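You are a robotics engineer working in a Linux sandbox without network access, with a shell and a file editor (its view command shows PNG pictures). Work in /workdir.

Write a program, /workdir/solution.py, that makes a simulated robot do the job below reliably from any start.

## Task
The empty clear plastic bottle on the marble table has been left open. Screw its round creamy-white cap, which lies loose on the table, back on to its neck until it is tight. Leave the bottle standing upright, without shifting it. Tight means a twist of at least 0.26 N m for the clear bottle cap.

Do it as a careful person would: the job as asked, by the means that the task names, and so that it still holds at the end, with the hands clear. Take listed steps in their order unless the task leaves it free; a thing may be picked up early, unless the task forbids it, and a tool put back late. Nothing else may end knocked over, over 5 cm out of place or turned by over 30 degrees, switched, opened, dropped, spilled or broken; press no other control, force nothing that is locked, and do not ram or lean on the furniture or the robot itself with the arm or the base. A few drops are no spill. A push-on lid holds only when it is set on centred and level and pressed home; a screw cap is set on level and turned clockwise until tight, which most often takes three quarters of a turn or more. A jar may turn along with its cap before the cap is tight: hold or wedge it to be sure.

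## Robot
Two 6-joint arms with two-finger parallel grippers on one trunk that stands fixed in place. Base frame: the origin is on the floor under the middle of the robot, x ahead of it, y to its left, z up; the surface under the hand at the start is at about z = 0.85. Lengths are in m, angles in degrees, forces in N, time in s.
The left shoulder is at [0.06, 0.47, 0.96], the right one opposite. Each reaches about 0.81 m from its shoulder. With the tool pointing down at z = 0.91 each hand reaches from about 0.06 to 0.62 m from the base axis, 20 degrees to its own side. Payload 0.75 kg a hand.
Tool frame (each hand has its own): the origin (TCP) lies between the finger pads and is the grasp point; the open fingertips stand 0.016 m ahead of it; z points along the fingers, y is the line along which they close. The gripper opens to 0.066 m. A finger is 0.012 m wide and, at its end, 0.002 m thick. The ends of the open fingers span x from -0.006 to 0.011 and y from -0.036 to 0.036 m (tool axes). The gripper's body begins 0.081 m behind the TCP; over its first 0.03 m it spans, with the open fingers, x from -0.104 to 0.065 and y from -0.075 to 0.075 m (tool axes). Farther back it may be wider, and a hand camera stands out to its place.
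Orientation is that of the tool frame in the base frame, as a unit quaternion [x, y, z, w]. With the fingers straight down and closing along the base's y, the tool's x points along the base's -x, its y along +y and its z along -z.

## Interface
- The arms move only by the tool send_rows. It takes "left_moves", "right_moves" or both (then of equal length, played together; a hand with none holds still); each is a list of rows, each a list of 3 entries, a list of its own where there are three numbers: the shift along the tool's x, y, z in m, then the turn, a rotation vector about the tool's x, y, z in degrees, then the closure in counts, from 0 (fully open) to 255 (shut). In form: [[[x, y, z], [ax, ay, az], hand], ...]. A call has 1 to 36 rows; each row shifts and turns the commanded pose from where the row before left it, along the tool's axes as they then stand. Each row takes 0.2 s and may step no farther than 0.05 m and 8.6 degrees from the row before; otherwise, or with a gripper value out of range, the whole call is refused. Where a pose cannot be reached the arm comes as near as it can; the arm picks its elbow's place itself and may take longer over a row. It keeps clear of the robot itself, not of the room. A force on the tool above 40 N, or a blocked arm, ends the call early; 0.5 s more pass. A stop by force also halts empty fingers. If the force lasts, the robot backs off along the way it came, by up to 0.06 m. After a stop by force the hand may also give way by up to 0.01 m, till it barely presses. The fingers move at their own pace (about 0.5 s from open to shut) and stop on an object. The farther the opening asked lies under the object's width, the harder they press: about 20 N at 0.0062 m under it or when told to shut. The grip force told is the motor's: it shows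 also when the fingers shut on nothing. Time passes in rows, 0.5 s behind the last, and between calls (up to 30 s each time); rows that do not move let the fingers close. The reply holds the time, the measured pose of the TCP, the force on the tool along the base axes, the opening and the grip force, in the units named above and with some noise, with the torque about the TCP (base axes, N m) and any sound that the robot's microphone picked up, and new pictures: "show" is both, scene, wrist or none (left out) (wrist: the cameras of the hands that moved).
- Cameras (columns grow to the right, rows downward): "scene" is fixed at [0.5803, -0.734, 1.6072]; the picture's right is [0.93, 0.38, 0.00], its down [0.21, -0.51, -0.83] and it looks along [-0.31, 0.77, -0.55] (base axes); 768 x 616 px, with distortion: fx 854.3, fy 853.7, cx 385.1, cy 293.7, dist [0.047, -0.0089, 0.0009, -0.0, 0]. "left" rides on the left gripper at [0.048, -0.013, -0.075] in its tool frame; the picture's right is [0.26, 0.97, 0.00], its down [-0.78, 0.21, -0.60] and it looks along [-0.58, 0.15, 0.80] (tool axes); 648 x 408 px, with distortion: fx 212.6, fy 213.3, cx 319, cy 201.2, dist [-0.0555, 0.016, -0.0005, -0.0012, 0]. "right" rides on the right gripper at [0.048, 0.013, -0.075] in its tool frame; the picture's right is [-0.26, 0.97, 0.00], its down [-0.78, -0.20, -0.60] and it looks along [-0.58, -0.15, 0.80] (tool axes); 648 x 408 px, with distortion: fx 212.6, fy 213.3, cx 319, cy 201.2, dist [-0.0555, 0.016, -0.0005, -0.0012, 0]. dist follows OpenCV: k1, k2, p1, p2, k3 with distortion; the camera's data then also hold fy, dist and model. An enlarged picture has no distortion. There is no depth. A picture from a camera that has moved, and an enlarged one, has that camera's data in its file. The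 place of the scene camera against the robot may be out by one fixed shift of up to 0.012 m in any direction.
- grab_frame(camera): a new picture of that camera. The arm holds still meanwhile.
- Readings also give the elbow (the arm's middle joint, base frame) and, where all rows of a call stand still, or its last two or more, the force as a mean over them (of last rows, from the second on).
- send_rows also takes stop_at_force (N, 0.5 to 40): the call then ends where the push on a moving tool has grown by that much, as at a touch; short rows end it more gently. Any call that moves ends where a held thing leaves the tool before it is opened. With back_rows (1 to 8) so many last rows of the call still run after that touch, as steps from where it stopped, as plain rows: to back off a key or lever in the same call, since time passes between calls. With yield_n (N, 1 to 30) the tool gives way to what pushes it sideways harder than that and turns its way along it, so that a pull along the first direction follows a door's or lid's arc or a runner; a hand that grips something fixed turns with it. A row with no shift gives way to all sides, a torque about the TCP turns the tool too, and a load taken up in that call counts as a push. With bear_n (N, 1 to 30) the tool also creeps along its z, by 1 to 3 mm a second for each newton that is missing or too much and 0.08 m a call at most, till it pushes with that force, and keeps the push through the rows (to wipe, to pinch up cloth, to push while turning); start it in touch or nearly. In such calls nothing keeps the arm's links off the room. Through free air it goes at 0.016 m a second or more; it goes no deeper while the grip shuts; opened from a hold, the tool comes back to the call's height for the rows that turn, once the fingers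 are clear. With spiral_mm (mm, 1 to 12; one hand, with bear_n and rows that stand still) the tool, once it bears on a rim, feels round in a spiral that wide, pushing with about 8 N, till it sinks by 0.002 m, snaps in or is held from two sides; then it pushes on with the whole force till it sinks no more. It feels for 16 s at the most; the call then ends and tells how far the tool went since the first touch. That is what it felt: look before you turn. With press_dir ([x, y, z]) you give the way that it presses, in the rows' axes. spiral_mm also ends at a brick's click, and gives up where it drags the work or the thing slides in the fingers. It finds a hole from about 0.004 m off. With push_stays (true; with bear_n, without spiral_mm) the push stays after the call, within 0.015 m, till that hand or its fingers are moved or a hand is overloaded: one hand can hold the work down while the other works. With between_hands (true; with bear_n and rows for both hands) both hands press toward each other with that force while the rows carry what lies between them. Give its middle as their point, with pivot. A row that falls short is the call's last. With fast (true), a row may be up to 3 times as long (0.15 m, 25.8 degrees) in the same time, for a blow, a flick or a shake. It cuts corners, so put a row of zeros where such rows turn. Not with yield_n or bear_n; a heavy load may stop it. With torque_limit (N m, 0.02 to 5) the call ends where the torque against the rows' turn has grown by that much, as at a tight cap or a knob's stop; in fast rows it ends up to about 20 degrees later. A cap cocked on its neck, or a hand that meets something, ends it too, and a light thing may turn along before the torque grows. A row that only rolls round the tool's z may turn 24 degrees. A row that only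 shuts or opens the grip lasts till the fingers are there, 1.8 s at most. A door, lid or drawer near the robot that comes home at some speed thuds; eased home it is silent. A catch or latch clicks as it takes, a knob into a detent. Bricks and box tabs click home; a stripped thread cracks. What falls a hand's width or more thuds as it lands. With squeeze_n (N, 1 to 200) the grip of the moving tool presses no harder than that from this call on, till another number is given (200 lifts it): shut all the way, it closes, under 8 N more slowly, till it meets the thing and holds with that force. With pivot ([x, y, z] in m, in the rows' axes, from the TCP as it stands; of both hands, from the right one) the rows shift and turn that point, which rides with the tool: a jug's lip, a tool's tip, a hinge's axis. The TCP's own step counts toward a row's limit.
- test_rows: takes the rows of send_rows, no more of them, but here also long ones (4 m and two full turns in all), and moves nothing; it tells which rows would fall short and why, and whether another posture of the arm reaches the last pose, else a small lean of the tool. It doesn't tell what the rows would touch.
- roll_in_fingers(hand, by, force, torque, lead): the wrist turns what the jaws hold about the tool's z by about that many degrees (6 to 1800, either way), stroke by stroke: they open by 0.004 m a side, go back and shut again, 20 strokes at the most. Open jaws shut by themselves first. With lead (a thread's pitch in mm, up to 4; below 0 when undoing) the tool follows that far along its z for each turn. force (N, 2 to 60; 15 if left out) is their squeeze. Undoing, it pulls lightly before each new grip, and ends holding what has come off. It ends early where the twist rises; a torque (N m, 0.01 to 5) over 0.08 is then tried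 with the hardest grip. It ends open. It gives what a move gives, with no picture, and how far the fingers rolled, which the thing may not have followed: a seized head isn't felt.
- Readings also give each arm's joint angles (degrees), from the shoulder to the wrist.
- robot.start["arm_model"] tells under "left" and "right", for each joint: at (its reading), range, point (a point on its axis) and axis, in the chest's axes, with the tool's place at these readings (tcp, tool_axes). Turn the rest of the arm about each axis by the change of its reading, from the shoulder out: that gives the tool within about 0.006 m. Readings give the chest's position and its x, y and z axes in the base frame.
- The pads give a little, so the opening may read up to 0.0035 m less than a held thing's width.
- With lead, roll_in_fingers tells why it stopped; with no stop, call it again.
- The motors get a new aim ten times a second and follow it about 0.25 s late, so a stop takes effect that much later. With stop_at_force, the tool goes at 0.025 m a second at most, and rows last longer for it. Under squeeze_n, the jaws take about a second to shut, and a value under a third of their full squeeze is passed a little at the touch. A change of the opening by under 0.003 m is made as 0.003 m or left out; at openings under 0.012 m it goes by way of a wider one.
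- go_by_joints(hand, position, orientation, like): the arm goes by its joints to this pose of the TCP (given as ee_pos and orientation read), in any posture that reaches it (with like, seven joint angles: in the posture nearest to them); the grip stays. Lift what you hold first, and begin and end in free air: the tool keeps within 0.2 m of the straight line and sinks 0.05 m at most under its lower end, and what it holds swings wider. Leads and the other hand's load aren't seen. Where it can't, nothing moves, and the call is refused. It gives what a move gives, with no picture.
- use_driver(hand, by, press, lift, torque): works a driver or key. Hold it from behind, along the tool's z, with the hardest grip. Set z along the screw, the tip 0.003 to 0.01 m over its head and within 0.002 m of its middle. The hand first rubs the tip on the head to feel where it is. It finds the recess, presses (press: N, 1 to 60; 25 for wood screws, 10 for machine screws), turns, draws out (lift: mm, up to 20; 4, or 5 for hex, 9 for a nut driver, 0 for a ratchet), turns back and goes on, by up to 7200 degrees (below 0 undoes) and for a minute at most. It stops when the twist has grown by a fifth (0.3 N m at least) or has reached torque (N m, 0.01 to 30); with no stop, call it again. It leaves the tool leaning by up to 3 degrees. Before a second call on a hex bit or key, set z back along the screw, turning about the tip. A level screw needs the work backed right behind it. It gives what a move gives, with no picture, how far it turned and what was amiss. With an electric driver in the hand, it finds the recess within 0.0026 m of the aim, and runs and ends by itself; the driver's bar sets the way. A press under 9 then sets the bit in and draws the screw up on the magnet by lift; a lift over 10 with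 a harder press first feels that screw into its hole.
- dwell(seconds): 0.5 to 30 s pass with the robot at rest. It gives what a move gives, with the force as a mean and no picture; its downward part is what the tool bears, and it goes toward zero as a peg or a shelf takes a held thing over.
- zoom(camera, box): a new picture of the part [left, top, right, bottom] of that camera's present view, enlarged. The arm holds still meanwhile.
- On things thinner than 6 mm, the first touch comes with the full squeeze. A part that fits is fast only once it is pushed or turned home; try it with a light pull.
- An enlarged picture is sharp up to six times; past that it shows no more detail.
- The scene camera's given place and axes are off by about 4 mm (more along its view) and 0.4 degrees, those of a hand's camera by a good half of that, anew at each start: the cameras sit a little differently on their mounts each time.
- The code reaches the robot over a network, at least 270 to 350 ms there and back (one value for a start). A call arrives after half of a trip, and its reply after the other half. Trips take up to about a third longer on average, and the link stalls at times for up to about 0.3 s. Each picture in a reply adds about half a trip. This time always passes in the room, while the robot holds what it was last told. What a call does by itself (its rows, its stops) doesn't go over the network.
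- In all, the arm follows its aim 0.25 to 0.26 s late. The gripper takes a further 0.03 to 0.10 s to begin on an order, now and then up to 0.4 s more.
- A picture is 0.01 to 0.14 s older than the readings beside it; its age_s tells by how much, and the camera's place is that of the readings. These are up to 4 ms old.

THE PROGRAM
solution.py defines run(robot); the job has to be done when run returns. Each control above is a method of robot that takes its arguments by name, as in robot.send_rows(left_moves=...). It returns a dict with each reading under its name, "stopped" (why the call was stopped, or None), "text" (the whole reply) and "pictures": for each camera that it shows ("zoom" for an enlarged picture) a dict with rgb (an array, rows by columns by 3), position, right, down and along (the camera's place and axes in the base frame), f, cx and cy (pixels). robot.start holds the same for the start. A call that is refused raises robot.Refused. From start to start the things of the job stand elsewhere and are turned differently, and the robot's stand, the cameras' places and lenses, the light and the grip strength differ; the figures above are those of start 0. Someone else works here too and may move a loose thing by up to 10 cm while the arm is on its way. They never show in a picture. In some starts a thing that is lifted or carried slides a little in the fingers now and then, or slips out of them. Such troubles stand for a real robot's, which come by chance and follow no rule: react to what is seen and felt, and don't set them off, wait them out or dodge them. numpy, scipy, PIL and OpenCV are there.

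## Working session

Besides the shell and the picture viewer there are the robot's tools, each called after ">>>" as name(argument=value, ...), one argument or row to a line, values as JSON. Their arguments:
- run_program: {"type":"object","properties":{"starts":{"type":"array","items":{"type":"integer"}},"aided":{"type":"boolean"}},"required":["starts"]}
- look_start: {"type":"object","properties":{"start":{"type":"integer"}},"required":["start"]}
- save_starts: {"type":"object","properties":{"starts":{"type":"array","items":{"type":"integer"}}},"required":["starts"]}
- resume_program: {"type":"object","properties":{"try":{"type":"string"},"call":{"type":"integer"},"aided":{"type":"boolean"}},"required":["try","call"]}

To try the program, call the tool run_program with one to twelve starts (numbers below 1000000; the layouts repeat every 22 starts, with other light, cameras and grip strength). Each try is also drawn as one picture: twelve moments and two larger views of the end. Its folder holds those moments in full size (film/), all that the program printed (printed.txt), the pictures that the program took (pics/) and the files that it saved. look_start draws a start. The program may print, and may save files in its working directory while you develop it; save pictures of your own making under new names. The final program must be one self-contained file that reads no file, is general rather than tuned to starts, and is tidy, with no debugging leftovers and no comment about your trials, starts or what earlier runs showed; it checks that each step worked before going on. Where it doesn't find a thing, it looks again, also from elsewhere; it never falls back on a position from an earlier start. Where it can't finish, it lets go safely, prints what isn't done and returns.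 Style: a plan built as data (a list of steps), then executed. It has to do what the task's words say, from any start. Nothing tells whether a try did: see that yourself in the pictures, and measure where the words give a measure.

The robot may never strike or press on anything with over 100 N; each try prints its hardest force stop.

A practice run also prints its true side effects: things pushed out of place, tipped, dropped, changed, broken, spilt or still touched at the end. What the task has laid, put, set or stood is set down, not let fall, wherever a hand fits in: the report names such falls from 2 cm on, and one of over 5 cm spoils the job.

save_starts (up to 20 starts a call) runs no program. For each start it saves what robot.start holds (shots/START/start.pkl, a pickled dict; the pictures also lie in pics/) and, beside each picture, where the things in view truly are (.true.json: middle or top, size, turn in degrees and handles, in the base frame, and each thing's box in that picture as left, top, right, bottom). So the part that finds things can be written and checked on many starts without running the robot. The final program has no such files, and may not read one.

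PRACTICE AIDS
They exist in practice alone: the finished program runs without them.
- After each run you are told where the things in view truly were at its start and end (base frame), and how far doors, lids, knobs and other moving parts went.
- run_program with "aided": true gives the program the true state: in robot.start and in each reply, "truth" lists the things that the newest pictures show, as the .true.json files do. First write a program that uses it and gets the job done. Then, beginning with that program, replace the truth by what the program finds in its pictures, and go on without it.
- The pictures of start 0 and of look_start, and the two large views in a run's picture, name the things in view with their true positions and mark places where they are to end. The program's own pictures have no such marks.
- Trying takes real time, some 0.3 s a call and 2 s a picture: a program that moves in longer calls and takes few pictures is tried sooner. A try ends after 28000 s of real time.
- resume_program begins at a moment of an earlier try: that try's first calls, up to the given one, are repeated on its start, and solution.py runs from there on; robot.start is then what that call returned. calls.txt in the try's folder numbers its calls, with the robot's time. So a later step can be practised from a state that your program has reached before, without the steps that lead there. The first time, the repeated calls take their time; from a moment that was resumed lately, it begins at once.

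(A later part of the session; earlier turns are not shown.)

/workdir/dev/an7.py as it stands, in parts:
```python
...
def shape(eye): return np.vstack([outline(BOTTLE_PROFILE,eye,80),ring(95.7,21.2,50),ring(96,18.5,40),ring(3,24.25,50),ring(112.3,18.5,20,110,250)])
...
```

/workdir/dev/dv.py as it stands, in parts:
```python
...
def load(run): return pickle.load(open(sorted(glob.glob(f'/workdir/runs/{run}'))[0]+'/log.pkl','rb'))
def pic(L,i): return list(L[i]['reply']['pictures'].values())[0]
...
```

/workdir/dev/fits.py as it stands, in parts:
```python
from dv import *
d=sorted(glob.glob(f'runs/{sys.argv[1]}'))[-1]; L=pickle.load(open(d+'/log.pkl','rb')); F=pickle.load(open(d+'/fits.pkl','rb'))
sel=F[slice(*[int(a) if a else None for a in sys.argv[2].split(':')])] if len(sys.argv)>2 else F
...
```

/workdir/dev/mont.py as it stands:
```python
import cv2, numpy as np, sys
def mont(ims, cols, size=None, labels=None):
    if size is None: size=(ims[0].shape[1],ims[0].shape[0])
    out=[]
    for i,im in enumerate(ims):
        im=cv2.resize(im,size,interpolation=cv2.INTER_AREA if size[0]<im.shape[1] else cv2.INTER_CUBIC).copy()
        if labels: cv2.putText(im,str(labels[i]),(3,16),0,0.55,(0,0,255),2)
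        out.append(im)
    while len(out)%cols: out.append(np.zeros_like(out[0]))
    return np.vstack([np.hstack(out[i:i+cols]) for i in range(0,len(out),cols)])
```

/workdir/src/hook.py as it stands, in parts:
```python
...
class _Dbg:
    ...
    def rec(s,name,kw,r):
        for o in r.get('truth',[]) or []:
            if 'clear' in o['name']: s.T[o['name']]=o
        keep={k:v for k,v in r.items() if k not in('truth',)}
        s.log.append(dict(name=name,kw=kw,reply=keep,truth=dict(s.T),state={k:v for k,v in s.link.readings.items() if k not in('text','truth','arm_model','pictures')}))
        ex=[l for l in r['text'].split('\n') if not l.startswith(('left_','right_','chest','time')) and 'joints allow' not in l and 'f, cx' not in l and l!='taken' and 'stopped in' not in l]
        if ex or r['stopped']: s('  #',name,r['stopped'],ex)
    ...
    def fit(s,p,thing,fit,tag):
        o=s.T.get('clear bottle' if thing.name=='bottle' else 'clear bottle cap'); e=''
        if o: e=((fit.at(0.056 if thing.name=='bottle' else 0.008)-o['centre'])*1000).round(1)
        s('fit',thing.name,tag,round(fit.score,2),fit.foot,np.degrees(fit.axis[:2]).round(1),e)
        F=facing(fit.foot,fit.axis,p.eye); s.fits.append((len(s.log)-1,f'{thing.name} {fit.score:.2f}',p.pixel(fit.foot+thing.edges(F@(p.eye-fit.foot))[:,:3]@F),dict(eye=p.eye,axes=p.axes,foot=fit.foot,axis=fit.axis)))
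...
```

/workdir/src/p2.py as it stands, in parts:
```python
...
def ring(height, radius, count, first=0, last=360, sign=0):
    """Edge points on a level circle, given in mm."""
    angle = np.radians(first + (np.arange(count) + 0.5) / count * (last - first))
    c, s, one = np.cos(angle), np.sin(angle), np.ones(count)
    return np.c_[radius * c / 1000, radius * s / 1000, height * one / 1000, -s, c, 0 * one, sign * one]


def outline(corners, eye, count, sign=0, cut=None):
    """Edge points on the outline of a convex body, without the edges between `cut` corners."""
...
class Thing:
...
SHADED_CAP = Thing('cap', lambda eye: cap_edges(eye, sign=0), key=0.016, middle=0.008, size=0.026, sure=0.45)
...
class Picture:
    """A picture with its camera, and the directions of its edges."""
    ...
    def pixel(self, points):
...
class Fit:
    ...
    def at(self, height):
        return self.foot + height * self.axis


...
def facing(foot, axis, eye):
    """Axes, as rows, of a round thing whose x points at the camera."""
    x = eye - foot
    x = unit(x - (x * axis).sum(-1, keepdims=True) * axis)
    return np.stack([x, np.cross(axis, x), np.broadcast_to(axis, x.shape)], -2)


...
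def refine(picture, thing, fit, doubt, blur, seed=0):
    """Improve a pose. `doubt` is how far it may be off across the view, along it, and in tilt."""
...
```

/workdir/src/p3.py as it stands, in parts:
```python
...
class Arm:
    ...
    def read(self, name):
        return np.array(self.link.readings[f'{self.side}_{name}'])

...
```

```bash
cd /workdir && cat runs/021_start20/log.txt | sed 's/  */ /g' | cut -c1-170 | grep -v "settle\|KEEP"
```

```text
[0] == clear the view 0.0
[2] == find the bottle and the cap 4.8
[4] search bottle scene [0.36 0. 0.85] [0.4, 0.39, 0.19, 0.16, 0.15, 0.15, 0.15, 0.14, 0.14, 0.14]
[5] fit bottle scene 0.48 [ 0.4028 -0.0015 0.8517] [ 0.2 -0.3] [ 7.9 -5.8 1.7]
[8] search cap scene [0.36 0. 0.85] [0.63, 0.25, 0.24, 0.21, 0.18, 0.18, 0.17, 0.16, 0.16, 0.14]
[9] fit cap scene 0.74 [0.4789 0.1109 0.847 ] [-0.3 -0.7] [ 8.9 0.8 -3. ]
[10] == look the bottle over 4.8
[13] fit bottle view 0.42 [0.3951 0.008 0.8512] [-0.3 -0.3] [-0.2 3.7 1.2]
[16] fit bottle view 0.57 [0.3905 0.0043 0.8511] [0.9 0.1] [-3.7 0.3 1.1]
[16] == hold the bottle 16.2
[21] fit bottle view 0.51 [0.3977 0.0011 0.8523] [-0.3 -0.2] [ 2.3 -3.1 2.3]
[24] fit bottle view 0.58 [0.4017 0.002 0.8502] [-0.7 0.6] [ 6.1 -1.4 0.2]
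[24] fingers 0.29 [-13.3 -1.8 -3. ] [8.8 0.4 3.3]
[29] fit bottle view 0.51 [0.3996 0.0039 0.849 ] [-0.1 0.1] [ 4.5 -0. -1. ]
[32] fit bottle view 0.49 [0.3946 0.0036 0.8524] [ 0.4 -0.5] [-0.1 -0.9 2.4]
[32] fingers 0.44 [-16. -4.2 -4. ] [-0.1 -0.6 0.6]
[34] T before grip tle[0.395, 0.004, 0.906] y99.0 t0 cap[0.47, 0.11, 0.858] y-90.0 t0
[35] T light grip 0.057 tle[0.397, 0.003, 0.906] y99.0 t0 cap[0.47, 0.11, 0.858] y-90.0 t0
[36] T firm grip 0.0521 tle[0.398, 0.002, 0.906] y100.0 t0 cap[0.47, 0.11, 0.858] y-90.0 t0
[37] T pressed [0.3955 0.01 0.9244] [-7.5 -5.6 11.2] tle[0.399, 0.003, 0.906] y101.0 t0 cap[0.47, 0.11, 0.858] y-90.0 t0
[37] == measure the neck 53.9
[40] fit bottle view 0.53 [0.4009 0.0028 0.8487] [0.4 0.8] [ 2.2 0.6 -1.3]
[43] fit bottle view 0.46 [0.3987 0.0066 0.8511] [-0.2 -0.9] [-1.5 1.7 1.1]
[43] neck [array([0.4018, 0.0048, 0.8487]), array([0.3981, 0.0041, 0.8511])] [ 0.3999 0.0048 0.8499 -0.0004 0.0018] [ 0.5544 -0.2327 -0.0003] [-0.3855 -0.0321 0.0007]
[43] == find the cap 64.8
[48] fit cap left 0.22 [0.509 0.1154 0.838 ] [0.2 2.4] [ 39. 5.7 -12. ]
[50] search cap left [0.4784 0.1072 0.85 ] [0.65, 0.35, 0.31, 0.29, 0.25, 0.24, 0.23, 0.23, 0.22, 0.21]
[51] fit cap left 0.81 [0.4602 0.1048 0.8523] [3.9 1.2] [-9.2 -5. 2.2]
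[51] == pick up the cap 71.0
[51] grasp (-62.27162516138653, 18) -42.27162516138653 0.03600401569666703
[57] fit cap left 0.67 [0.4707 0.11 0.8511] [0.7 0.4] [0.8 0. 1.1]
[61] fit cap left 0.64 [0.4711 0.1112 0.8511] [-1. 0.4] [0.9 1.3 1.1]
[63] T before pick tle[0.401, 0.004, 0.906] y101.0 t0 cap[0.47, 0.11, 0.858] y-90.0 t0
[64] T picked 0.0426 tle[0.401, 0.004, 0.906] y101.0 t0 cap[0.47, 0.11, 0.859] y-90.0 t0
[65] T lifted tle[0.401, 0.004, 0.906] y101.0 t0 cap[0.467, 0.118, 0.883] y-90.0 t0
[67] fit cap left 0.6 [0.4674 0.1188 0.8764] [ 0.6 -0. ] [1.5 0.8 0.4]
[67] carried [ 0.0032 -0.0005 0.0218] [-18.0134 0.7203] 18
[68] T up tle[0.401, 0.004, 0.906] y101.0 t0 cap[0.448, 0.153, 1.002] y-89.0 t0
[68] == set the cap on the neck 96.8
[69] T over tle[0.401, 0.004, 0.906] y101.0 t0 cap[0.401, 0.004, 0.999] y-81.0 t1
[71] fit cap left 0.62 [0.4021 0.0051 0.9918] [-1.2 -0.2] [ 0.9 1.1 -0.2]
[71] carried [ 0.0027 -0.0001 0.0217] [-17.6886 -0.8626] 18
[78] T hover tle[0.401, 0.004, 0.906] y101.0 t0 cap[0.399, 0.004, 0.974] y-81.0 t1
[79] T down 0.1118295371309369 tle[0.402, 0.004, 0.906] y101.0 t0 cap[0.4, 0.004, 0.969] y-81.0 t1
[80] # send_rows None ['the left tool went since the first touch: [0.0009, -0.0012, 0.0]']
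[80] T spiral 0.10254639971997181 tle[0.403, 0.003, 0.906] y102.0 t1 cap[0.402, 0.003, 0.96] y-79.0 t1
[81] T released tle[0.403, 0.003, 0.906] y102.0 t0 cap[0.402, 0.003, 0.96] y-79.0 t0
[82] == screw the cap tight 134.2
[82] stroke 12 -13.848934669577034 -93.84893466957703
[85] fit cap left 0.68 [0.4037 0.0044 0.9512] [ 0.5 -0.1] [ 0.7 1.4 -0.8]
[91] T before regrip tle[0.403, 0.004, 0.906] y102.0 t0 cap[0.403, 0.004, 0.96] y-78.0 t0
[93] T turned 24 torque 0.15 twist 0.00 holder -0.04 tle[0.403, 0.003, 0.906] y102.0 t0 cap[0.403, 0.003, 0.96] y-102.0 t1
[94] T turned 47 torque 0.12 twist -0.02 holder -0.03 tle[0.404, 0.003, 0.906] y102.0 t1 cap[0.404, 0.002, 0.96] y-126.0 t1
[95] T turned 72 torque 0.14 twist 0.00 holder 0.1 tle[0.404, 0.003, 0.906] y102.0 t1 cap[0.403, 0.003, 0.96] y-150.0 t1
[96] T turned 80 torque 0.17 twist 0.03 holder 0.1 tle[0.404, 0.003, 0.906] y102.0 t1 cap[0.403, 0.003, 0.959] y-158.0 t1
[103] T before regrip tle[0.404, 0.003, 0.906] y102.0 t0 cap[0.404, 0.003, 0.959] y-158.0 t0
[105] T turned 103 torque 0.12 twist -0.02 holder -0.05 tle[0.404, 0.003, 0.906] y102.0 t0 cap[0.404, 0.002, 0.959] y178.0 t1
[106] T turned 127 torque 0.13 twist -0.00 holder -0.11 tle[0.405, 0.002, 0.906] y102.0 t1 cap[0.404, 0.002, 0.959] y154.0 t1
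[107] T turned 151 torque 0.08 twist -0.06 holder 0.1 tle[0.404, 0.003, 0.906] y102.0 t1 cap[0.404, 0.003, 0.959] y130.0 t1
[108] T turned 159 torque 0.11 twist -0.01 holder 0.09 tle[0.404, 0.003, 0.906] y102.0 t1 cap[0.404, 0.002, 0.958] y122.0 t1
[120] T before regrip tle[0.404, 0.003, 0.906] y102.0 t0 cap[0.404, 0.003, 0.958] y122.0 t0
[122] T turned 183 torque 0.11 twist -0.00 holder -0.11 tle[0.405, 0.002, 0.906] y102.0 t1 cap[0.404, 0.002, 0.958] y98.0 t1
[123] T turned 207 torque 0.11 twist -0.01 holder -0.12 tle[0.405, 0.002, 0.906] y102.0 t1 cap[0.405, 0.002, 0.958] y74.0 t1
[124] T turned 230 torque 0.19 twist 0.07 holder 0.02 tle[0.404, 0.003, 0.906] y102.0 t1 cap[0.404, 0.002, 0.958] y51.0 t1
[125] T turned 234 torque 0.20 twist 0.09 holder 0.02 tle[0.405, 0.002, 0.906] y102.0 t1 cap[0.404, 0.002, 0.958] y47.0 t1
[126] T turned 238 torque 0.23 twist 0.12 holder 0.01 tle[0.405, 0.002, 0.906] y102.0 t1 cap[0.404, 0.002, 0.958] y43.0 t1
[134] T before regrip tle[0.405, 0.002, 0.906] y102.0 t0 cap[0.404, 0.003, 0.957] y43.0 t0
[136] T turned 242 torque 0.03 twist -0.09 holder -0.01 tle[0.405, 0.002, 0.906] y102.0 t0 cap[0.405, 0.002, 0.957] y39.0 t0
[137] T turned 245 torque 0.13 twist 0.02 holder -0.05 tle[0.405, 0.002, 0.906] y102.0 t0 cap[0.405, 0.002, 0.957] y36.0 t0
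[138] T turned 249 torque 0.17 twist 0.06 holder -0.17 tle[0.405, 0.002, 0.906] y102.0 t0 cap[0.405, 0.002, 0.957] y32.0 t0
[139] T turned 253 torque 0.30 twist 0.18 holder -0.1 tle[0.405, 0.002, 0.906] y102.0 t0 cap[0.406, 0.002, 0.957] y28.0 t0
[140] T turned 257 torque 0.34 twist 0.22 holder -0.26 tle[0.406, 0.002, 0.906] y102.0 t0 cap[0.406, 0.001, 0.957] y25.0 t0
[141] T turned 260 torque 0.39 twist 0.27 holder -0.37 tle[0.406, 0.001, 0.906] y101.0 t0 cap[0.406, 0.001, 0.957] y21.0 t0
[142] T turned 264 torque 0.51 twist 0.39 holder -0.41 tle[0.406, 0.001, 0.906] y101.0 t0 cap[0.406, 0.001, 0.957] y17.0 t0
[143] T turned 268 torque 0.47 twist 0.35 holder -0.46 tle[0.406, 0.001, 0.906] y101.0 t0 cap[0.406, 0.001, 0.957] y13.0 t0
[144] T turned 272 torque 0.53 twist 0.41 holder -0.38 tle[0.406, 0.001, 0.906] y101.0 t0 cap[0.407, 0.001, 0.957] y10.0 t0
[145] T turned 274 torque 1.04 twist 0.92 holder -0.76 tle[0.407, 0.001, 0.906] y99.0 t0 cap[0.407, 0.001, 0.957] y7.0 t0
[146] == let go 235.7
[147] T worker up tle[0.406, 0.001, 0.906] y100.0 t0 cap[0.406, 0.002, 0.957] y8.0 t0
[148] T holder open tle[0.406, 0.001, 0.906] y100.0 t0 cap[0.406, 0.001, 0.957] y8.0 t0
[150] T holder out tle[0.397, -0.013, 0.906] y100.0 t0 cap[0.397, -0.013, 0.957] y8.0 t0
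[150] == check the result 243.8
[152] fit cap left 0.55 [ 0.3945 -0.0132 0.948 ] [-0.5 0.9] [-2.6 -0.1 -1. ]
[156] T end tle[0.397, -0.013, 0.906] y100.0 t0 cap[0.397, -0.013, 0.957] y8.0 t0
```

```bash
cd /workdir && cat dev/dv.py | head -30; python - <<'EOF'
import pickle,numpy as np
np.set_printoptions(precision=4,suppress=True,linewidth=200)
for d,h in (('021_start20','right'),('021_start2','left'),('021_start1','left')):
    L=pickle.load(open(f'runs/{d}/log.pkl','rb')); last=None
    print(d)
    for i,e in enumerate(L):
        if f'{h}_moves' in e['kw'] and (i>28):
            s=e['state']; print(i,len(e['kw'][f'{h}_moves']),{k:v for k,v in e['kw'].items() if 'moves' not in k},np.array(L[i-1]['state'][h+'_ee_pos']),np.array(s[h+'_ee_pos']),s[h+'_width'],s[h+'_contact_force'],e['truth']['clear bottle']['centre'])
EOF
```

```text
import pickle,glob,sys,time
sys.path.insert(0,'/workdir/dev')
import numpy as np, cv2
from mont import mont
np.set_printoptions(precision=4,suppress=True,linewidth=200)
def load(run): return pickle.load(open(sorted(glob.glob(f'/workdir/runs/{run}'))[0]+'/log.pkl','rb'))
def pic(L,i): return list(L[i]['reply']['pictures'].values())[0]
def zooms(L): return [i for i,e in enumerate(L) if e['name']=='zoom']
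def tB(e): return np.array(e['truth']['clear bottle']['centre'])-[0,0,0.056]
def tC(e): return np.array(e['truth']['clear bottle cap']['centre'])-[0,0,0.008]
def draw(v,pts,size=380,enh=True,pad=15):
    u=v.pixel(pts); H,W=v.grey.shape; lo=np.clip(u.min(0)-pad,0,[W-20,H-20]).astype(int); hi=np.clip(u.max(0)+pad,lo+20,[W,H]).astype(int)
    im=cv2.cvtColor(np.clip(128+700*(v.grey-cv2.GaussianBlur(v.grey,(0,0),8)),0,255).astype(np.uint8),8) if enh else v.data['rgb'][...,::-1]
    im=im[lo[1]:hi[1],lo[0]:hi[0]]; S=size/max(im.shape[:2])
    im=cv2.resize(np.ascontiguousarray(im),None,fx=S,fy=S,interpolation=cv2.INTER_CUBIC)
    for p in np.clip((u-lo+.5)*S-.5,-999,9999): cv2.circle(im,(int(p[0]*16),int(p[1]*16)),16,(0,0,255),-1,cv2.LINE_AA,4)
    c=np.zeros((size+1,size+1,3),np.uint8); c[:im.shape[0],:im.shape[1]]=im; return c
SS=(1,2,3,4,5,7,10,14,15,20)
021_start20
33 7 {} [ 0.376  -0.0265  0.9236] [0.3924 0.0105 0.92  ] 0.0661 [-7.9, -10.5, 5.7] [0.395, 0.004, 0.906]
34 2 {} [0.3924 0.0105 0.92  ] [0.3946 0.0089 0.9193] 0.0661 [-2.2, -1.6, 0.5] [0.395, 0.004, 0.906]
35 1 {'squeeze_n': 5} [0.3946 0.0089 0.9193] [0.3945 0.0093 0.9208] 0.057 [-1.6, -0.6, 2.8] [0.397, 0.003, 0.906]
36 1 {'squeeze_n': 200} [0.3945 0.0093 0.9208] [0.3952 0.0092 0.9222] 0.0521 [-1.6, -0.8, 1.3] [0.398, 0.002, 0.906]
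37 8 {'bear_n': 4, 'press_dir': [1, 0, 0], 'push_stays': True} [0.3952 0.0092 0.9222] [0.3955 0.01   0.9244] 0.049 [-7.5, -5.6, 11.2] [0.399, 0.003, 0.906]
148 1 {'squeeze_n': 200} [0.4028 0.0086 0.9277] [0.4019 0.008  0.9137] 0.0657 [-7.4, -9.8, 7.2] [0.406, 0.001, 0.906]
149 10 {} [0.4019 0.008  0.9137] [ 0.3675 -0.0517  0.9302] 0.0657 [7.9, 11.9, -9.5] [0.397, -0.013, 0.906]
150 6 {} [ 0.3675 -0.0517  0.9302] [ 0.3276 -0.1032  1.0058] 0.0657 [9.7, 8.6, -10.0] [0.397, -0.013, 0.906]
155 4 {} [ 0.3272 -0.1039  1.0061] [ 0.3236 -0.1035  1.0507] 0.0657 [1.7, -0.6, -13.0] [0.397, -0.013, 0.906]
156 15 {} [ 0.3236 -0.1035  1.0507] [ 0.2631 -0.2935  1.1229] 0.0657 [0.1, 1.6, -8.3] [0.397, -0.013, 0.906]
021_start2
34 19 {} [0.2423 0.282  1.1197] [0.2718 0.0053 1.0104] 0.0659 [2.1, -2.1, 7.5] [0.341, -0.141, 0.906]
35 7 {} [0.2718 0.0053 1.0104] [ 0.3099 -0.0793  0.9559] 0.0659 [-6.7, 12.8, 3.8] [0.341, -0.141, 0.906]
42 4 {} [ 0.3104 -0.0801  0.9553] [ 0.3411 -0.0996  0.9241] 0.0659 [-6.8, 11.2, 6.4] [0.341, -0.141, 0.906]
43 2 {} [ 0.3411 -0.0996  0.9241] [ 0.3443 -0.0982  0.926 ] 0.0659 [-1.1, 0.1, 0.6] [0.341, -0.141, 0.906]
44 2 {} [ 0.3443 -0.0982  0.926 ] [ 0.3444 -0.0982  0.9264] 0.0659 [0.7, 0.3, 0.0] [0.341, -0.141, 0.906]
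51 7 {} [ 0.344  -0.0986  0.9272] [ 0.3591 -0.1367  0.9272] 0.0659 [-6.8, 16.0, 4.8] [0.341, -0.141, 0.906]
52 2 {} [ 0.3591 -0.1367  0.9272] [ 0.3587 -0.1369  0.9259] 0.0659 [-1.4, 1.2, 0.0] [0.341, -0.141, 0.906]
53 2 {} [ 0.3587 -0.1369  0.9259] [ 0.3605 -0.136   0.9239] 0.0659 [-4.1, 5.5, -1.2] [0.341, -0.141, 0.906]
54 2 {} [ 0.3605 -0.136   0.9239] [ 0.3615 -0.1357  0.9245] 0.0659 [-3.0, 7.5, 0.8] [0.342, -0.141, 0.906]
55 2 {} [ 0.3615 -0.1357  0.9245] [ 0.3606 -0.1364  0.9263] 0.0659 [-1.9, 2.0, 1.4] [0.342, -0.141, 0.906]
56 1 {'squeeze_n': 5} [ 0.3606 -0.1364  0.9263] [ 0.359  -0.1373  0.9267] 0.0525 [-4.4, 6.2, 0.5] [0.344, -0.14, 0.906]
57 1 {'squeeze_n': 200} [ 0.359  -0.1373  0.9267] [ 0.3601 -0.1369  0.9271] 0.0522 [-0.9, 3.3, 2.8] [0.345, -0.14, 0.906]
58 8 {'bear_n': 4, 'press_dir': [1, 0, 0], 'push_stays': True} [ 0.3601 -0.1369  0.9271] [ 0.3602 -0.1377  0.9266] 0.0518 [-5.1, 11.8, 9.8] [0.345, -0.141, 0.906]
145 1 {'squeeze_n': 200} [ 0.3633 -0.1389  0.9299] [ 0.3656 -0.1386  0.9352] 0.0658 [-6.3, 12.8, 5.4] [0.348, -0.142, 0.906]
146 9 {} [ 0.3656 -0.1386  0.9352] [ 0.3373 -0.0727  0.9366] 0.0658 [6.8, -14.8, -9.1] [0.348, -0.142, 0.906]
147 7 {} [ 0.3373 -0.0727  0.9366] [ 0.3142 -0.017   1.0202] 0.0658 [6.5, -12.2, -9.3] [0.348, -0.142, 0.906]
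152 3 {} [ 0.3141 -0.0158  1.0204] [ 0.3143 -0.0148  1.0499] 0.0658 [-0.4, 0.3, -10.7] [0.348, -0.142, 0.906]
153 19 {} [ 0.3143 -0.0148  1.0499] [0.3689 0.0362 1.0366] 0.0658 [3.5, 1.7, -8.0] [0.348, -0.142, 0.906]
021_start1
33 7 {} [0.2287 0.008  0.9285] [ 0.2465 -0.0306  0.933 ] 0.066 [-5.8, 11.2, 5.4] [0.268, -0.018, 0.906]
34 2 {} [ 0.2465 -0.0306  0.933 ] [ 0.2485 -0.0299  0.9299] 0.066 [0.7, 2.7, -2.4] [0.268, -0.018, 0.906]
35 2 {} [ 0.2485 -0.0299  0.9299] [ 0.2469 -0.0307  0.9318] 0.066 [1.4, 3.1, 2.9] [0.268, -0.018, 0.906]
36 1 {'squeeze_n': 5} [ 0.2469 -0.0307  0.9318] [ 0.246  -0.031   0.9324] 0.0532 [-0.5, 3.4, 0.5] [0.264, -0.02, 0.906]
37 1 {'squeeze_n': 200} [ 0.246  -0.031   0.9324] [ 0.2465 -0.0311  0.9343] 0.0497 [0.2, 0.6, 0.5] [0.264, -0.02, 0.906]
38 8 {'bear_n': 4, 'press_dir': [1, 0, 0], 'push_stays': True} [ 0.2465 -0.0311  0.9343] [ 0.2463 -0.0316  0.9358] 0.0477 [-2.4, 5.3, 7.3] [0.264, -0.021, 0.906]
111 1 {'squeeze_n': 200} [ 0.2481 -0.0332  0.9365] [ 0.2477 -0.0328  0.9241] 0.0655 [-2.9, 6.6, 6.6] [0.266, -0.022, 0.906]
112 10 {} [ 0.2477 -0.0328  0.9241] [0.218  0.0311 0.9434] 0.0655 [4.6, -10.3, -10.1] [0.263, -0.014, 0.906]
113 6 {} [0.218  0.0311 0.9434] [0.189  0.089  1.0149] 0.0655 [3.5, -10.1, -9.7] [0.263, -0.014, 0.906]
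118 3 {} [0.1881 0.0899 1.0141] [0.1845 0.0924 1.0504] 0.0655 [1.6, 0.8, -13.0] [0.263, -0.014, 0.906]
119 15 {} [0.1845 0.0924 1.0504] [0.2248 0.0824 1.0358] 0.0655 [-3.9, -2.3, -6.9] [0.263, -0.014, 0.906]
```

```bash
cd /workdir && sed -i "s/and 'stopped in' not in l\]/and 'stopped in' not in l and 'stops so far' not in l]/" src/hook.py; python - <<'EOF'
import pickle,numpy as np
np.set_printoptions(precision=4,suppress=True,linewidth=200)
for d,h in (('021_start20','right'),('021_start2','left'),('021_start1','left')):
    L=pickle.load(open(f'runs/{d}/log.pkl','rb')); last=None
    print(d); t=-99
    for i,e in enumerate(L):
        s=e['state']
        if s[h+'_width']<0.06 and (s['time_s']>t+25 or h+'_moves' in e['kw']):
            t=s['time_s']; print(i,t,np.array(s[h+'_ee_pos']),s[h+'_width'],s[h+'_grip_force'],s[h+'_contact_force'],s[h+'_joint angles'],e['truth']['clear bottle']['centre'])
EOF
```

```text
021_start20
35 50.2 [0.3945 0.0093 0.9208] 0.057 0.0 [-1.6, -0.6, 2.8] [50.9, 34.0, 0.0, 111.3, -15.2, -53.8, 4.9] [0.397, 0.003, 0.906]
36 51.4 [0.3952 0.0092 0.9222] 0.0521 31.3 [-1.6, -0.8, 1.3] [51.0, 34.0, 0.0, 111.3, -14.6, -54.1, 5.2] [0.398, 0.002, 0.906]
37 53.9 [0.3955 0.01   0.9244] 0.049 32.3 [-7.5, -5.6, 11.2] [50.9, 34.3, 0.0, 111.1, -14.7, -55.4, 5.0] [0.399, 0.003, 0.906]
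54 80.2 [0.3975 0.0108 0.9249] 0.0486 30.6 [-3.6, -3.4, 11.6] [50.8, 34.7, 0.0, 110.6, -14.8, -55.8, 5.0] [0.401, 0.004, 0.906]
75 106.1 [0.3981 0.011  0.925 ] 0.0483 29.8 [-0.7, -0.3, 10.7] [50.8, 34.9, 0.0, 110.4, -14.7, -56.1, 5.0] [0.401, 0.004, 0.906]
80 131.4 [0.3995 0.0103 0.9259] 0.0467 31.5 [-2.2, -2.3, 10.1] [50.7, 35.0, 0.0, 110.4, -14.3, -56.6, 4.5] [0.403, 0.003, 0.906]
97 156.5 [0.4007 0.0098 0.9266] 0.0464 30.9 [1.0, -0.8, 10.0] [50.6, 35.1, 0.0, 110.3, -14.2, -56.7, 4.6] [0.404, 0.003, 0.906]
111 182.1 [0.4015 0.0092 0.9266] 0.046 30.0 [-0.3, -2.3, 9.8] [50.6, 35.0, 0.0, 110.3, -14.1, -56.7, 4.7] [0.405, 0.002, 0.906]
128 208.2 [0.4016 0.0091 0.9268] 0.0456 28.5 [-0.2, -1.9, 10.4] [50.5, 35.0, 0.0, 110.3, -14.2, -56.8, 4.7] [0.405, 0.002, 0.906]
145 234.1 [0.4038 0.0078 0.9271] 0.0448 32.7 [-1.3, -2.7, 9.2] [50.4, 35.0, 0.0, 110.3, -13.7, -56.7, 4.6] [0.407, 0.001, 0.906]
021_start2
56 70.9 [ 0.359  -0.1373  0.9267] 0.0525 3.2 [-4.4, 6.2, 0.5] [61.5, 44.6, 0.0, 86.7, -12.3, -39.8, 11.2] [0.344, -0.14, 0.906]
57 72.4 [ 0.3601 -0.1369  0.9271] 0.0522 22.1 [-0.9, 3.3, 2.8] [61.5, 44.6, 0.0, 86.6, -11.9, -39.8, 11.1] [0.345, -0.14, 0.906]
58 74.9 [ 0.3602 -0.1377  0.9266] 0.0518 21.9 [-5.1, 11.8, 9.8] [61.5, 45.5, 0.0, 86.4, -11.3, -42.0, 10.4] [0.345, -0.141, 0.906]
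74 102.3 [ 0.3607 -0.139   0.9272] 0.0512 20.2 [-1.1, 3.0, 9.5] [61.5, 46.0, 0.0, 85.9, -11.0, -42.9, 10.2] [0.346, -0.142, 0.906]
95 129.8 [ 0.3608 -0.1396  0.9276] 0.0509 20.1 [-3.8, 6.0, 10.5] [61.6, 46.2, 0.0, 85.6, -10.9, -43.1, 10.2] [0.346, -0.143, 0.906]
111 156.3 [ 0.3633 -0.1384  0.928 ] 0.0499 23.1 [-1.1, 4.6, 2.4] [61.3, 46.2, 0.0, 85.6, -10.8, -43.4, 10.2] [0.348, -0.142, 0.906]
126 182.7 [ 0.363  -0.1386  0.9287] 0.049 19.6 [0.0, -0.7, -0.4] [61.4, 46.2, 0.0, 85.6, -10.8, -43.6, 10.2] [0.348, -0.142, 0.906]
143 208.1 [ 0.3633 -0.1389  0.9299] 0.0478 21.9 [1.4, -1.4, 0.2] [61.3, 46.2, 0.0, 85.5, -10.9, -43.5, 10.5] [0.348, -0.142, 0.906]
021_start1
36 46.4 [ 0.246  -0.031   0.9324] 0.0532 5.5 [-0.5, 3.4, 0.5] [72.5, 28.4, 0.0, 123.6, 8.7, -62.7, -7.3] [0.264, -0.02, 0.906]
37 48.0 [ 0.2465 -0.0311  0.9343] 0.0497 24.2 [0.2, 0.6, 0.5] [72.5, 28.3, 0.0, 123.6, 8.7, -63.0, -7.3] [0.264, -0.02, 0.906]
38 50.4 [ 0.2463 -0.0316  0.9358] 0.0477 25.7 [-2.4, 5.3, 7.3] [72.5, 29.0, 0.0, 123.4, 8.5, -65.0, -6.8] [0.264, -0.021, 0.906]
55 77.1 [ 0.2472 -0.0331  0.9359] 0.0475 25.6 [0.6, 1.5, 10.6] [72.5, 29.4, 0.0, 122.9, 8.5, -65.2, -6.8] [0.265, -0.023, 0.906]
73 104.0 [ 0.2476 -0.0332  0.9361] 0.0472 24.8 [-0.8, -0.8, 8.1] [72.4, 29.5, 0.0, 122.9, 8.5, -65.6, -6.7] [0.265, -0.023, 0.906]
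91 129.9 [ 0.2481 -0.0331  0.9361] 0.0469 24.1 [-0.3, 0.9, 10.5] [72.4, 29.6, 0.0, 122.9, 8.6, -65.8, -6.7] [0.266, -0.022, 0.906]
106 155.8 [ 0.248  -0.0332  0.9363] 0.0467 22.7 [0.1, 2.8, 11.1] [72.4, 29.6, 0.0, 122.8, 8.5, -65.9, -6.7] [0.266, -0.022, 0.906]
```

View /workdir/runs/021_start20/film.png

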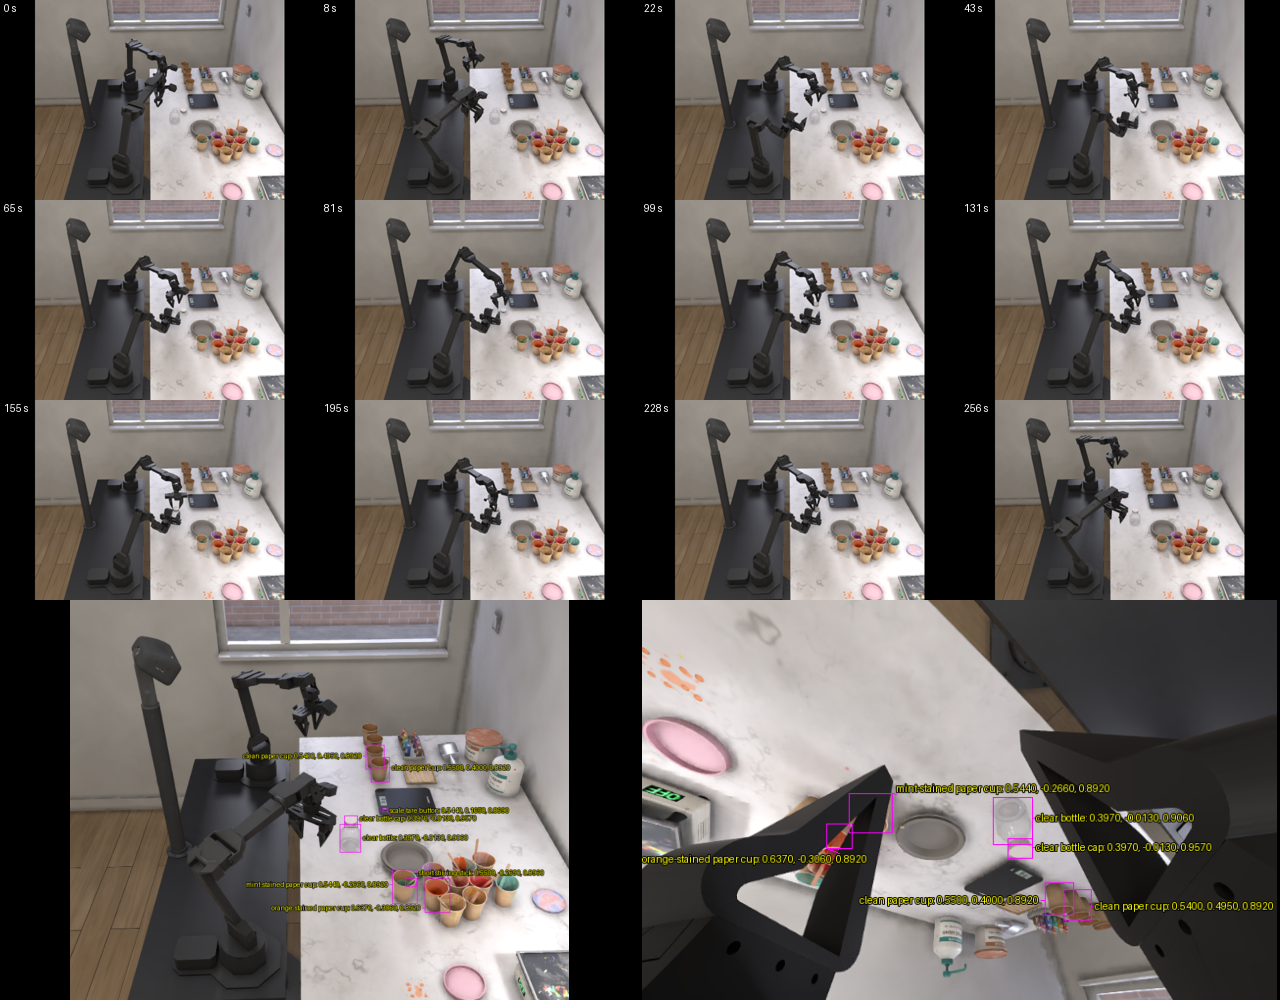

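```bash
cd /workdir && cat > dev/ds.py <<'EOF'
from dv import *
exec(open('/workdir/src/p1.py').read()); exec(open('/workdir/src/p2.py').read())
def views(pat,kind):
    out=[]
    for d in sorted(glob.glob(f'/workdir/runs/{pat}')):
        try: L=pickle.load(open(d+'/log.pkl','rb')); F=pickle.load(open(d+'/fits.pkl','rb'))
        except Exception: continue
        for i,name,u,m in F:
            if name.startswith(kind):
                data=dict(pic(L,i)); data['rgb']=cv2.imdecode(data['jpg'],1)
                out.append(dict(run=d.split('/')[-1],i=i,score=float(name.split()[-1]),data=data,cam=L[i]['kw'].get('camera'),truth=L[i]['truth'],state=L[i]['state'],**m))
    return out
def show(p,thing,fit,S=300,pad=25):
    F=facing(fit.foot,fit.axis,p.eye); u=p.pixel(fit.foot+thing.edges(F@(p.eye-fit.foot))[:,:3]@F); return showu(p,u,S,pad)
def showu(p,u,S=300,pad=25):
    im=p.data['rgb'][...,::-1]; H,W=im.shape[:2]
    lo=np.clip(u.min(0)-pad,0,[W-20,H-20]).astype(int); hi=np.clip(u.max(0)+pad,lo+20,[W,H]).astype(int); im=im[lo[1]:hi[1],lo[0]:hi[0]]; k=S/max(im.shape[:2])
    im=cv2.resize(np.ascontiguousarray(im),None,fx=k,fy=k,interpolation=cv2.INTER_CUBIC)
    for q in np.clip((u-lo+.5)*k-.5,-999,9999): cv2.circle(im,(int(q[0]*16),int(q[1]*16)),14,(0,0,255),-1,cv2.LINE_AA,4)
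    c=np.zeros((S+1,S+1,3),np.uint8); c[:im.shape[0],:im.shape[1]]=im; return c
EOF
cat > dev/c1.py <<'EOF'
from ds import *
V=[v for v in views('021_*','cap')+views('015_*','cap') if v['cam']!='scene' and v['score']>0.35]
ims=[];lab=[]
for v in V:
    p=Picture(v['data'],v['eye'],v['axes']); ims.append(show(p,SHADED_CAP,Fit(v['foot'],v['axis']),300)); lab.append(f"{v['run'][4:]} {v['i']} {v['score']}")
cv2.imwrite('/workdir/view/a.png',mont(ims,6,None,lab))
EOF
python dev/c1.py
```

```text
(no output)
```

View /workdir/view/a.png

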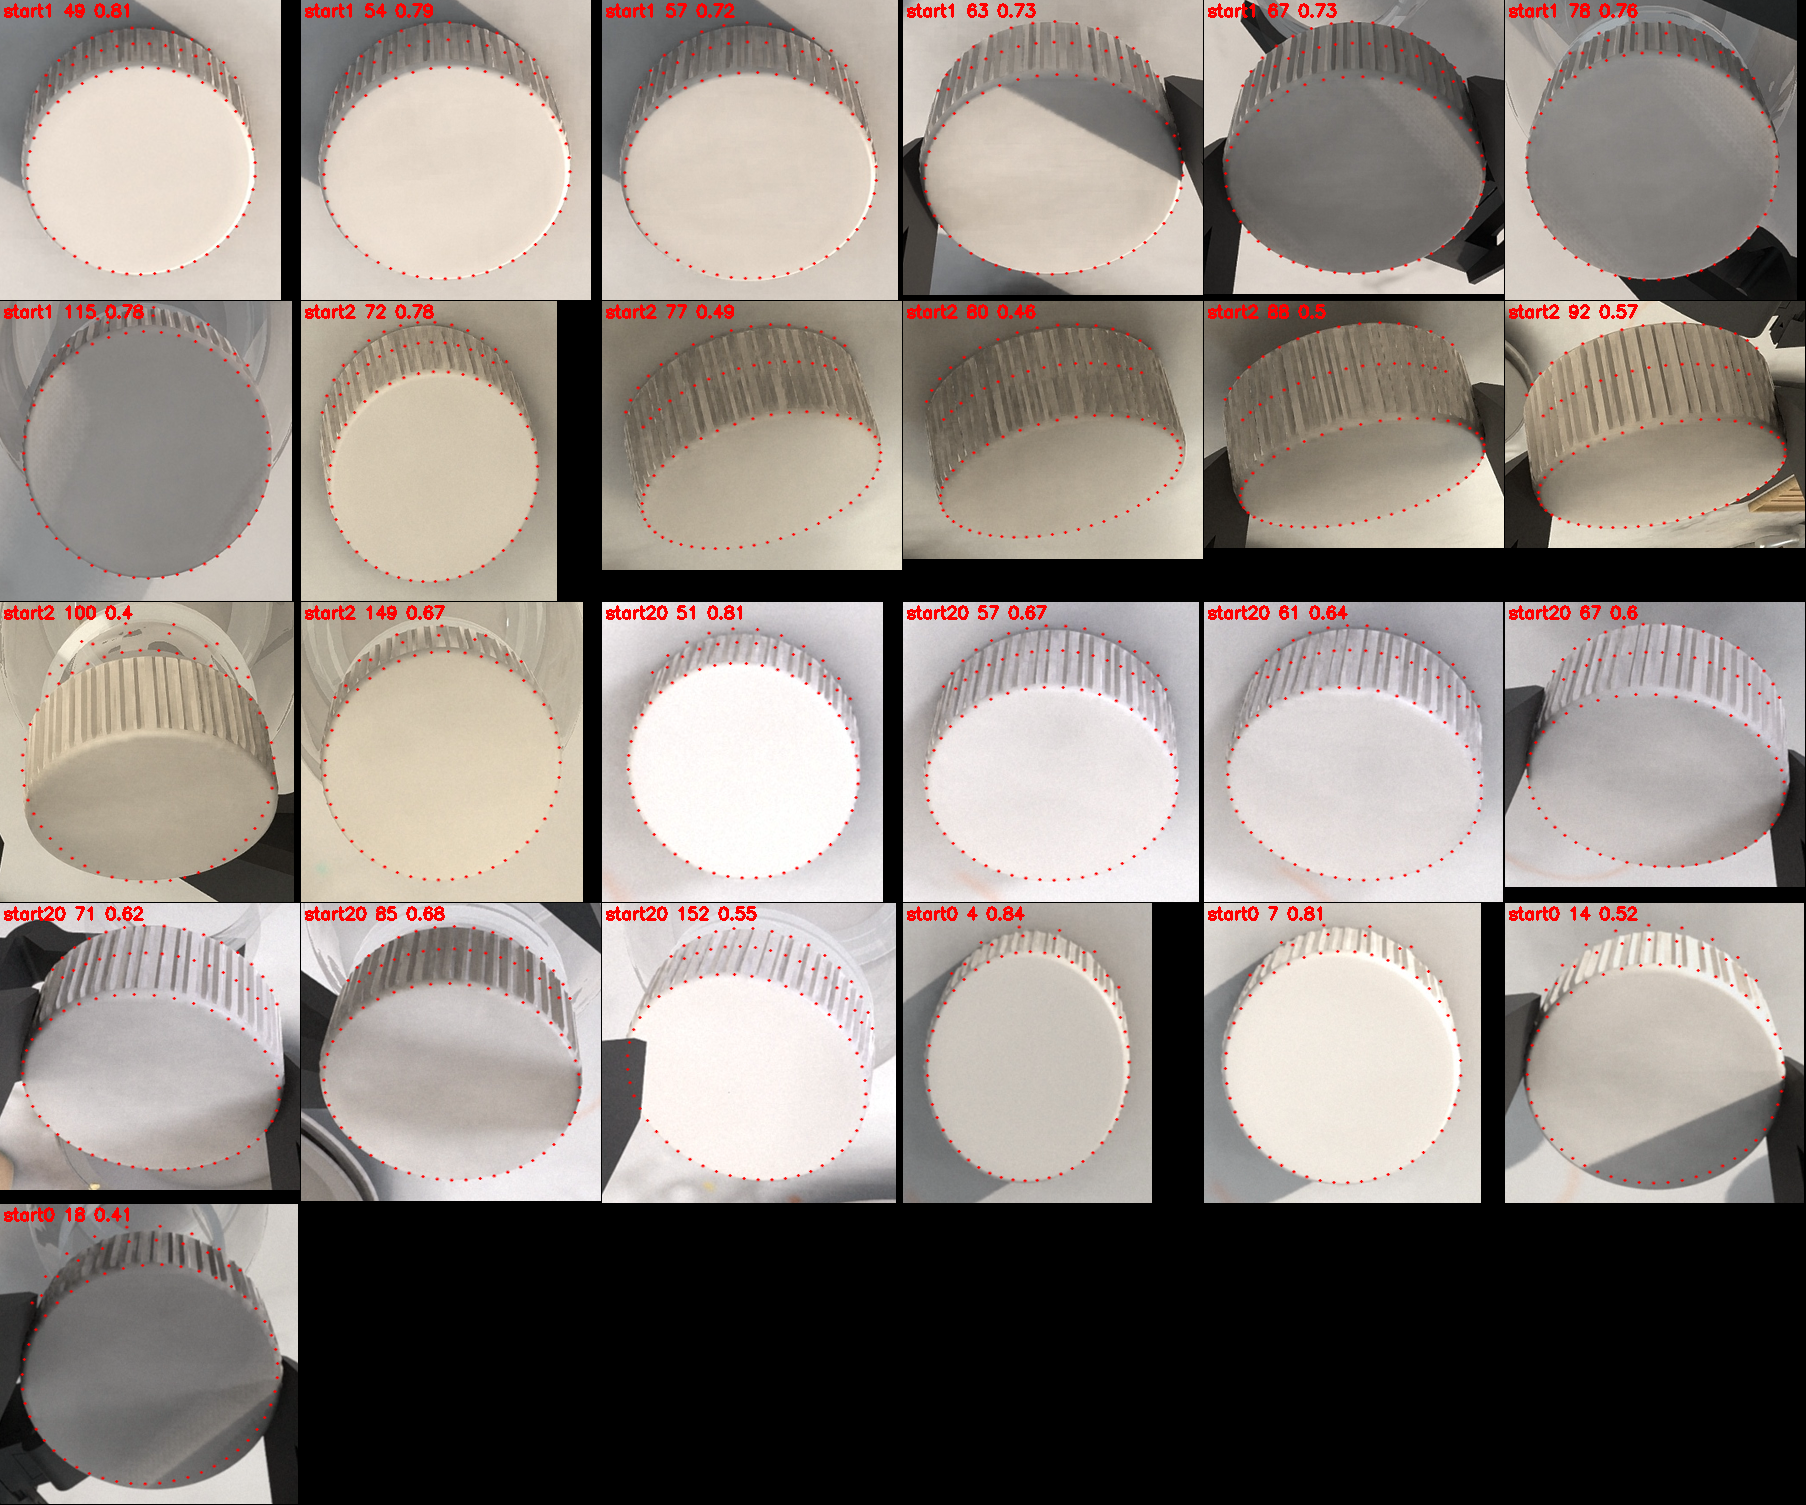

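```bash
cd /workdir && cat > dev/c2.py <<'EOF'
from ds import *
V=[v for v in views('021_*','cap')+views('015_*','cap') if v['cam']!='scene' and v['score']>0.405]
print(V[0]['truth']['clear bottle cap'])
P=[Picture(v['data'],v['eye'],v['axes']) for v in V]
def thing(a):
    r0,r1,h1,r2,hr,rr=a
    body=np.vstack([ring(h,r,120)[:,:3] for h,r in ((0,r0),(1,21.7),(h1,r1),(16,r2))])
    def edges(eye):
        parts=[outline(body,eye,96)]
        if eye[0]>0.03: parts.append(ring(hr,rr,24,-60,60))
        return np.vstack(parts)
    return Thing('cap',edges,.016,.008,.026,.4)
fits=[Fit(v['foot'],v['axis']) for v in V]
def ev(a,upd=False):
    global fits
    T=thing(a); f=[refine(p,T,refine(p,T,g,(.0005,.001,1.),1.5),(.0002,.0005,.5),0.5) for p,g in zip(P,fits)]
    if upd: fits=f
    return np.mean([x.score for x in f])
a=np.array([21.5,21.6,15,20.6,15.4,21.2]); best=ev(a,True); print(best)
for rep in range(2):
  for k in range(6):
    for d in (0.3/(rep+1),-0.3/(rep+1)):
        while True:
            b=a.copy(); b[k]+=d*(2 if k in(2,3) else 1); s=ev(b)
            if s>best+0.001: a,best=b,s
            else: break
    best=ev(a,True); print(a,best,flush=True)
T=thing(a)
for v,f in zip(V,fits): print(v['run'],v['i'],v['score'],round(f.score,2),((f.at(.008)-v['truth']['clear bottle cap']['centre'])*1000).round(1),((f.foot-v['foot'])*1000).round(1),np.degrees(f.axis[:2]).round(1),np.degrees(v['axis'][:2]).round(1))
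EOF
time python dev/c2.py
```

```text
{'name': 'clear bottle cap', 'centre': [0.47, -0.04, 0.858], 'size': [0.044, 0.043, 0.016], 'yaw': -90.0, 'tilt': 0, 'foot_top_z': [0.85, 0.866]}
0.6521849818527699
[22.1 21.6 15.  20.6 15.4 21.2] 0.6648016522328059
[22.1 21.6 15.  20.6 15.4 21.2] 0.6644106979171435
[22.1 21.6 15.6 20.6 15.4 21.2] 0.6656452938914299
[22.1 21.6 15.6 20.6 15.4 21.2] 0.6659354952474436
[22.1 21.6 15.6 20.6 15.4 21.2] 0.6657572276890278
[22.1 21.6 15.6 20.6 15.4 21.2] 0.6657870436708132
[22.1 21.6 15.6 20.6 15.4 21.2] 0.6656598473588625
[22.1 21.6 15.6 20.6 15.4 21.2] 0.6659164453546206
[22.1 21.6 15.6 20.6 15.4 21.2] 0.6657086002329985
[22.1 21.6 15.6 20.6 15.4 21.2] 0.6658429528276125
[22.1  21.6  15.6  20.6  15.55 21.2 ] 0.6673605131606261
[22.1  21.6  15.6  20.6  15.55 21.2 ] 0.6672459058463573
021_start1 49 0.81 0.81 [ 2.7 -4.5  0.7] [-0.4 -0.5  0.2] [ 1.4 -1.1] [0.7 0.1]
021_start1 54 0.79 0.75 [ 1.3 -2.8  0.2] [ 0.1 -0.4 -0.3] [ 0.4 -0.4] [ 1.  -1.2]
021_start1 57 0.72 0.72 [ 1.2 -3.9 -0.3] [ 0.7 -0.5 -0.5] [0.2 1.4] [ 1.4 -0.8]
021_start1 63 0.73 0.7 [ 1.5 -3.1 -0.8] [ 0.8  0.6 -1.2] [-0.5 -0.9] [-0.3 -0.4]
021_start1 67 0.73 0.75 [-1.2 -2.7 -0.4] [ 0.6  0.7 -1.1] [ 1.2 -1.7] [ 1.1 -1.4]
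021_start1 78 0.76 0.75 [-0.9 -3.6 -1.1] [ 0.6  0.6 -1.8] [-0.5 -1.5] [ 0.3 -0.6]
021_start1 115 0.78 0.74 [-1.4 -5.6 -0.6] [-0.2 -0.3 -1.3] [ 0.  -0.7] [-0.7 -2.3]
021_start2 72 0.78 0.78 [ 7.  -5.1 -6. ] [ 1.2  1.1 -2.7] [-1.2  0.7] [-1.3  1. ]
021_start2 77 0.49 0.49 [-1.5 -0.7 -5.8] [-0.   1.8 -1.1] [-2.6 -1.2] [-2.6 -0.9]
021_start2 80 0.46 0.52 [-0.5 -0.9 -5.3] [-0.3  0.1 -0. ] [-3.1 -0.5] [-2.9 -1.1]
021_start2 88 0.5 0.56 [ 0.  -0.3 -4.9] [ 0.3  0.6 -0.3] [-1.9  1.2] [-1.9  0.9]
021_start2 92 0.57 0.57 [ 5.5 -3.5 -5.1] [ 0.3  0.2 -0.3] [-1.7 -1.1] [-2.7 -0.8]
021_start2 149 0.67 0.62 [ 4.8 -7.  -2.6] [-0.2 -0.6 -1.9] [0.1 0.7] [ 0.6 -0.4]
021_start20 51 0.81 0.74 [-8.2 -5.9 -1.4] [ 1.2 -0.8 -3.6] [2.6 0.7] [3.9 1.2]
021_start20 57 0.67 0.61 [ 1.6 -0.9 -0.6] [ 0.9 -1.1 -1.6] [0.3 1.4] [0.7 0.4]
021_start20 61 0.64 0.62 [ 1.4  0.5 -0. ] [ 0.4 -0.9 -1.1] [-0.5  1. ] [-1.   0.4]
021_start20 67 0.6 0.6 [ 2.1  0.2 -0.4] [ 0.5 -0.6 -0.8] [1.2 0.3] [ 0.6 -0. ]
021_start20 71 0.62 0.59 [ 1.5  0.7 -0.9] [ 0.5 -0.5 -0.7] [-0.5  0.6] [-1.2 -0.2]
021_start20 85 0.68 0.7 [ 1.7  1.2 -2.2] [ 1.1 -0.3 -1.4] [-0.   1.4] [ 0.5 -0.1]
021_start20 152 0.55 0.5 [-2.1 -1.  -2.7] [ 0.5 -1.  -1.7] [-0.4  1.6] [-0.5  0.9]
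015_start0 4 0.84 0.76 [2.7 2.1 1. ] [ 0.7 -0.8 -3.2] [0.8 0.5] [ 1.3 -0.5]
015_start0 7 0.81 0.74 [1.1 0.2 1.8] [ 0.6 -0.8 -2.1] [0.8 1.9] [1.3 0.6]
015_start0 14 0.52 0.72 [ 1.6 -0.7  2.3] [ 1.2 -0.4  0.1] [ 1.1 -1.5] [3. 1.]
015_start0 18 0.41 0.68 [ 1.1 -0.2  2.2] [ 1.8 -0.  -0.3] [0.2 3.3] [4.6 4. ]
real	0m16.202s
user	0m16.255s
sys	0m0.144s
```

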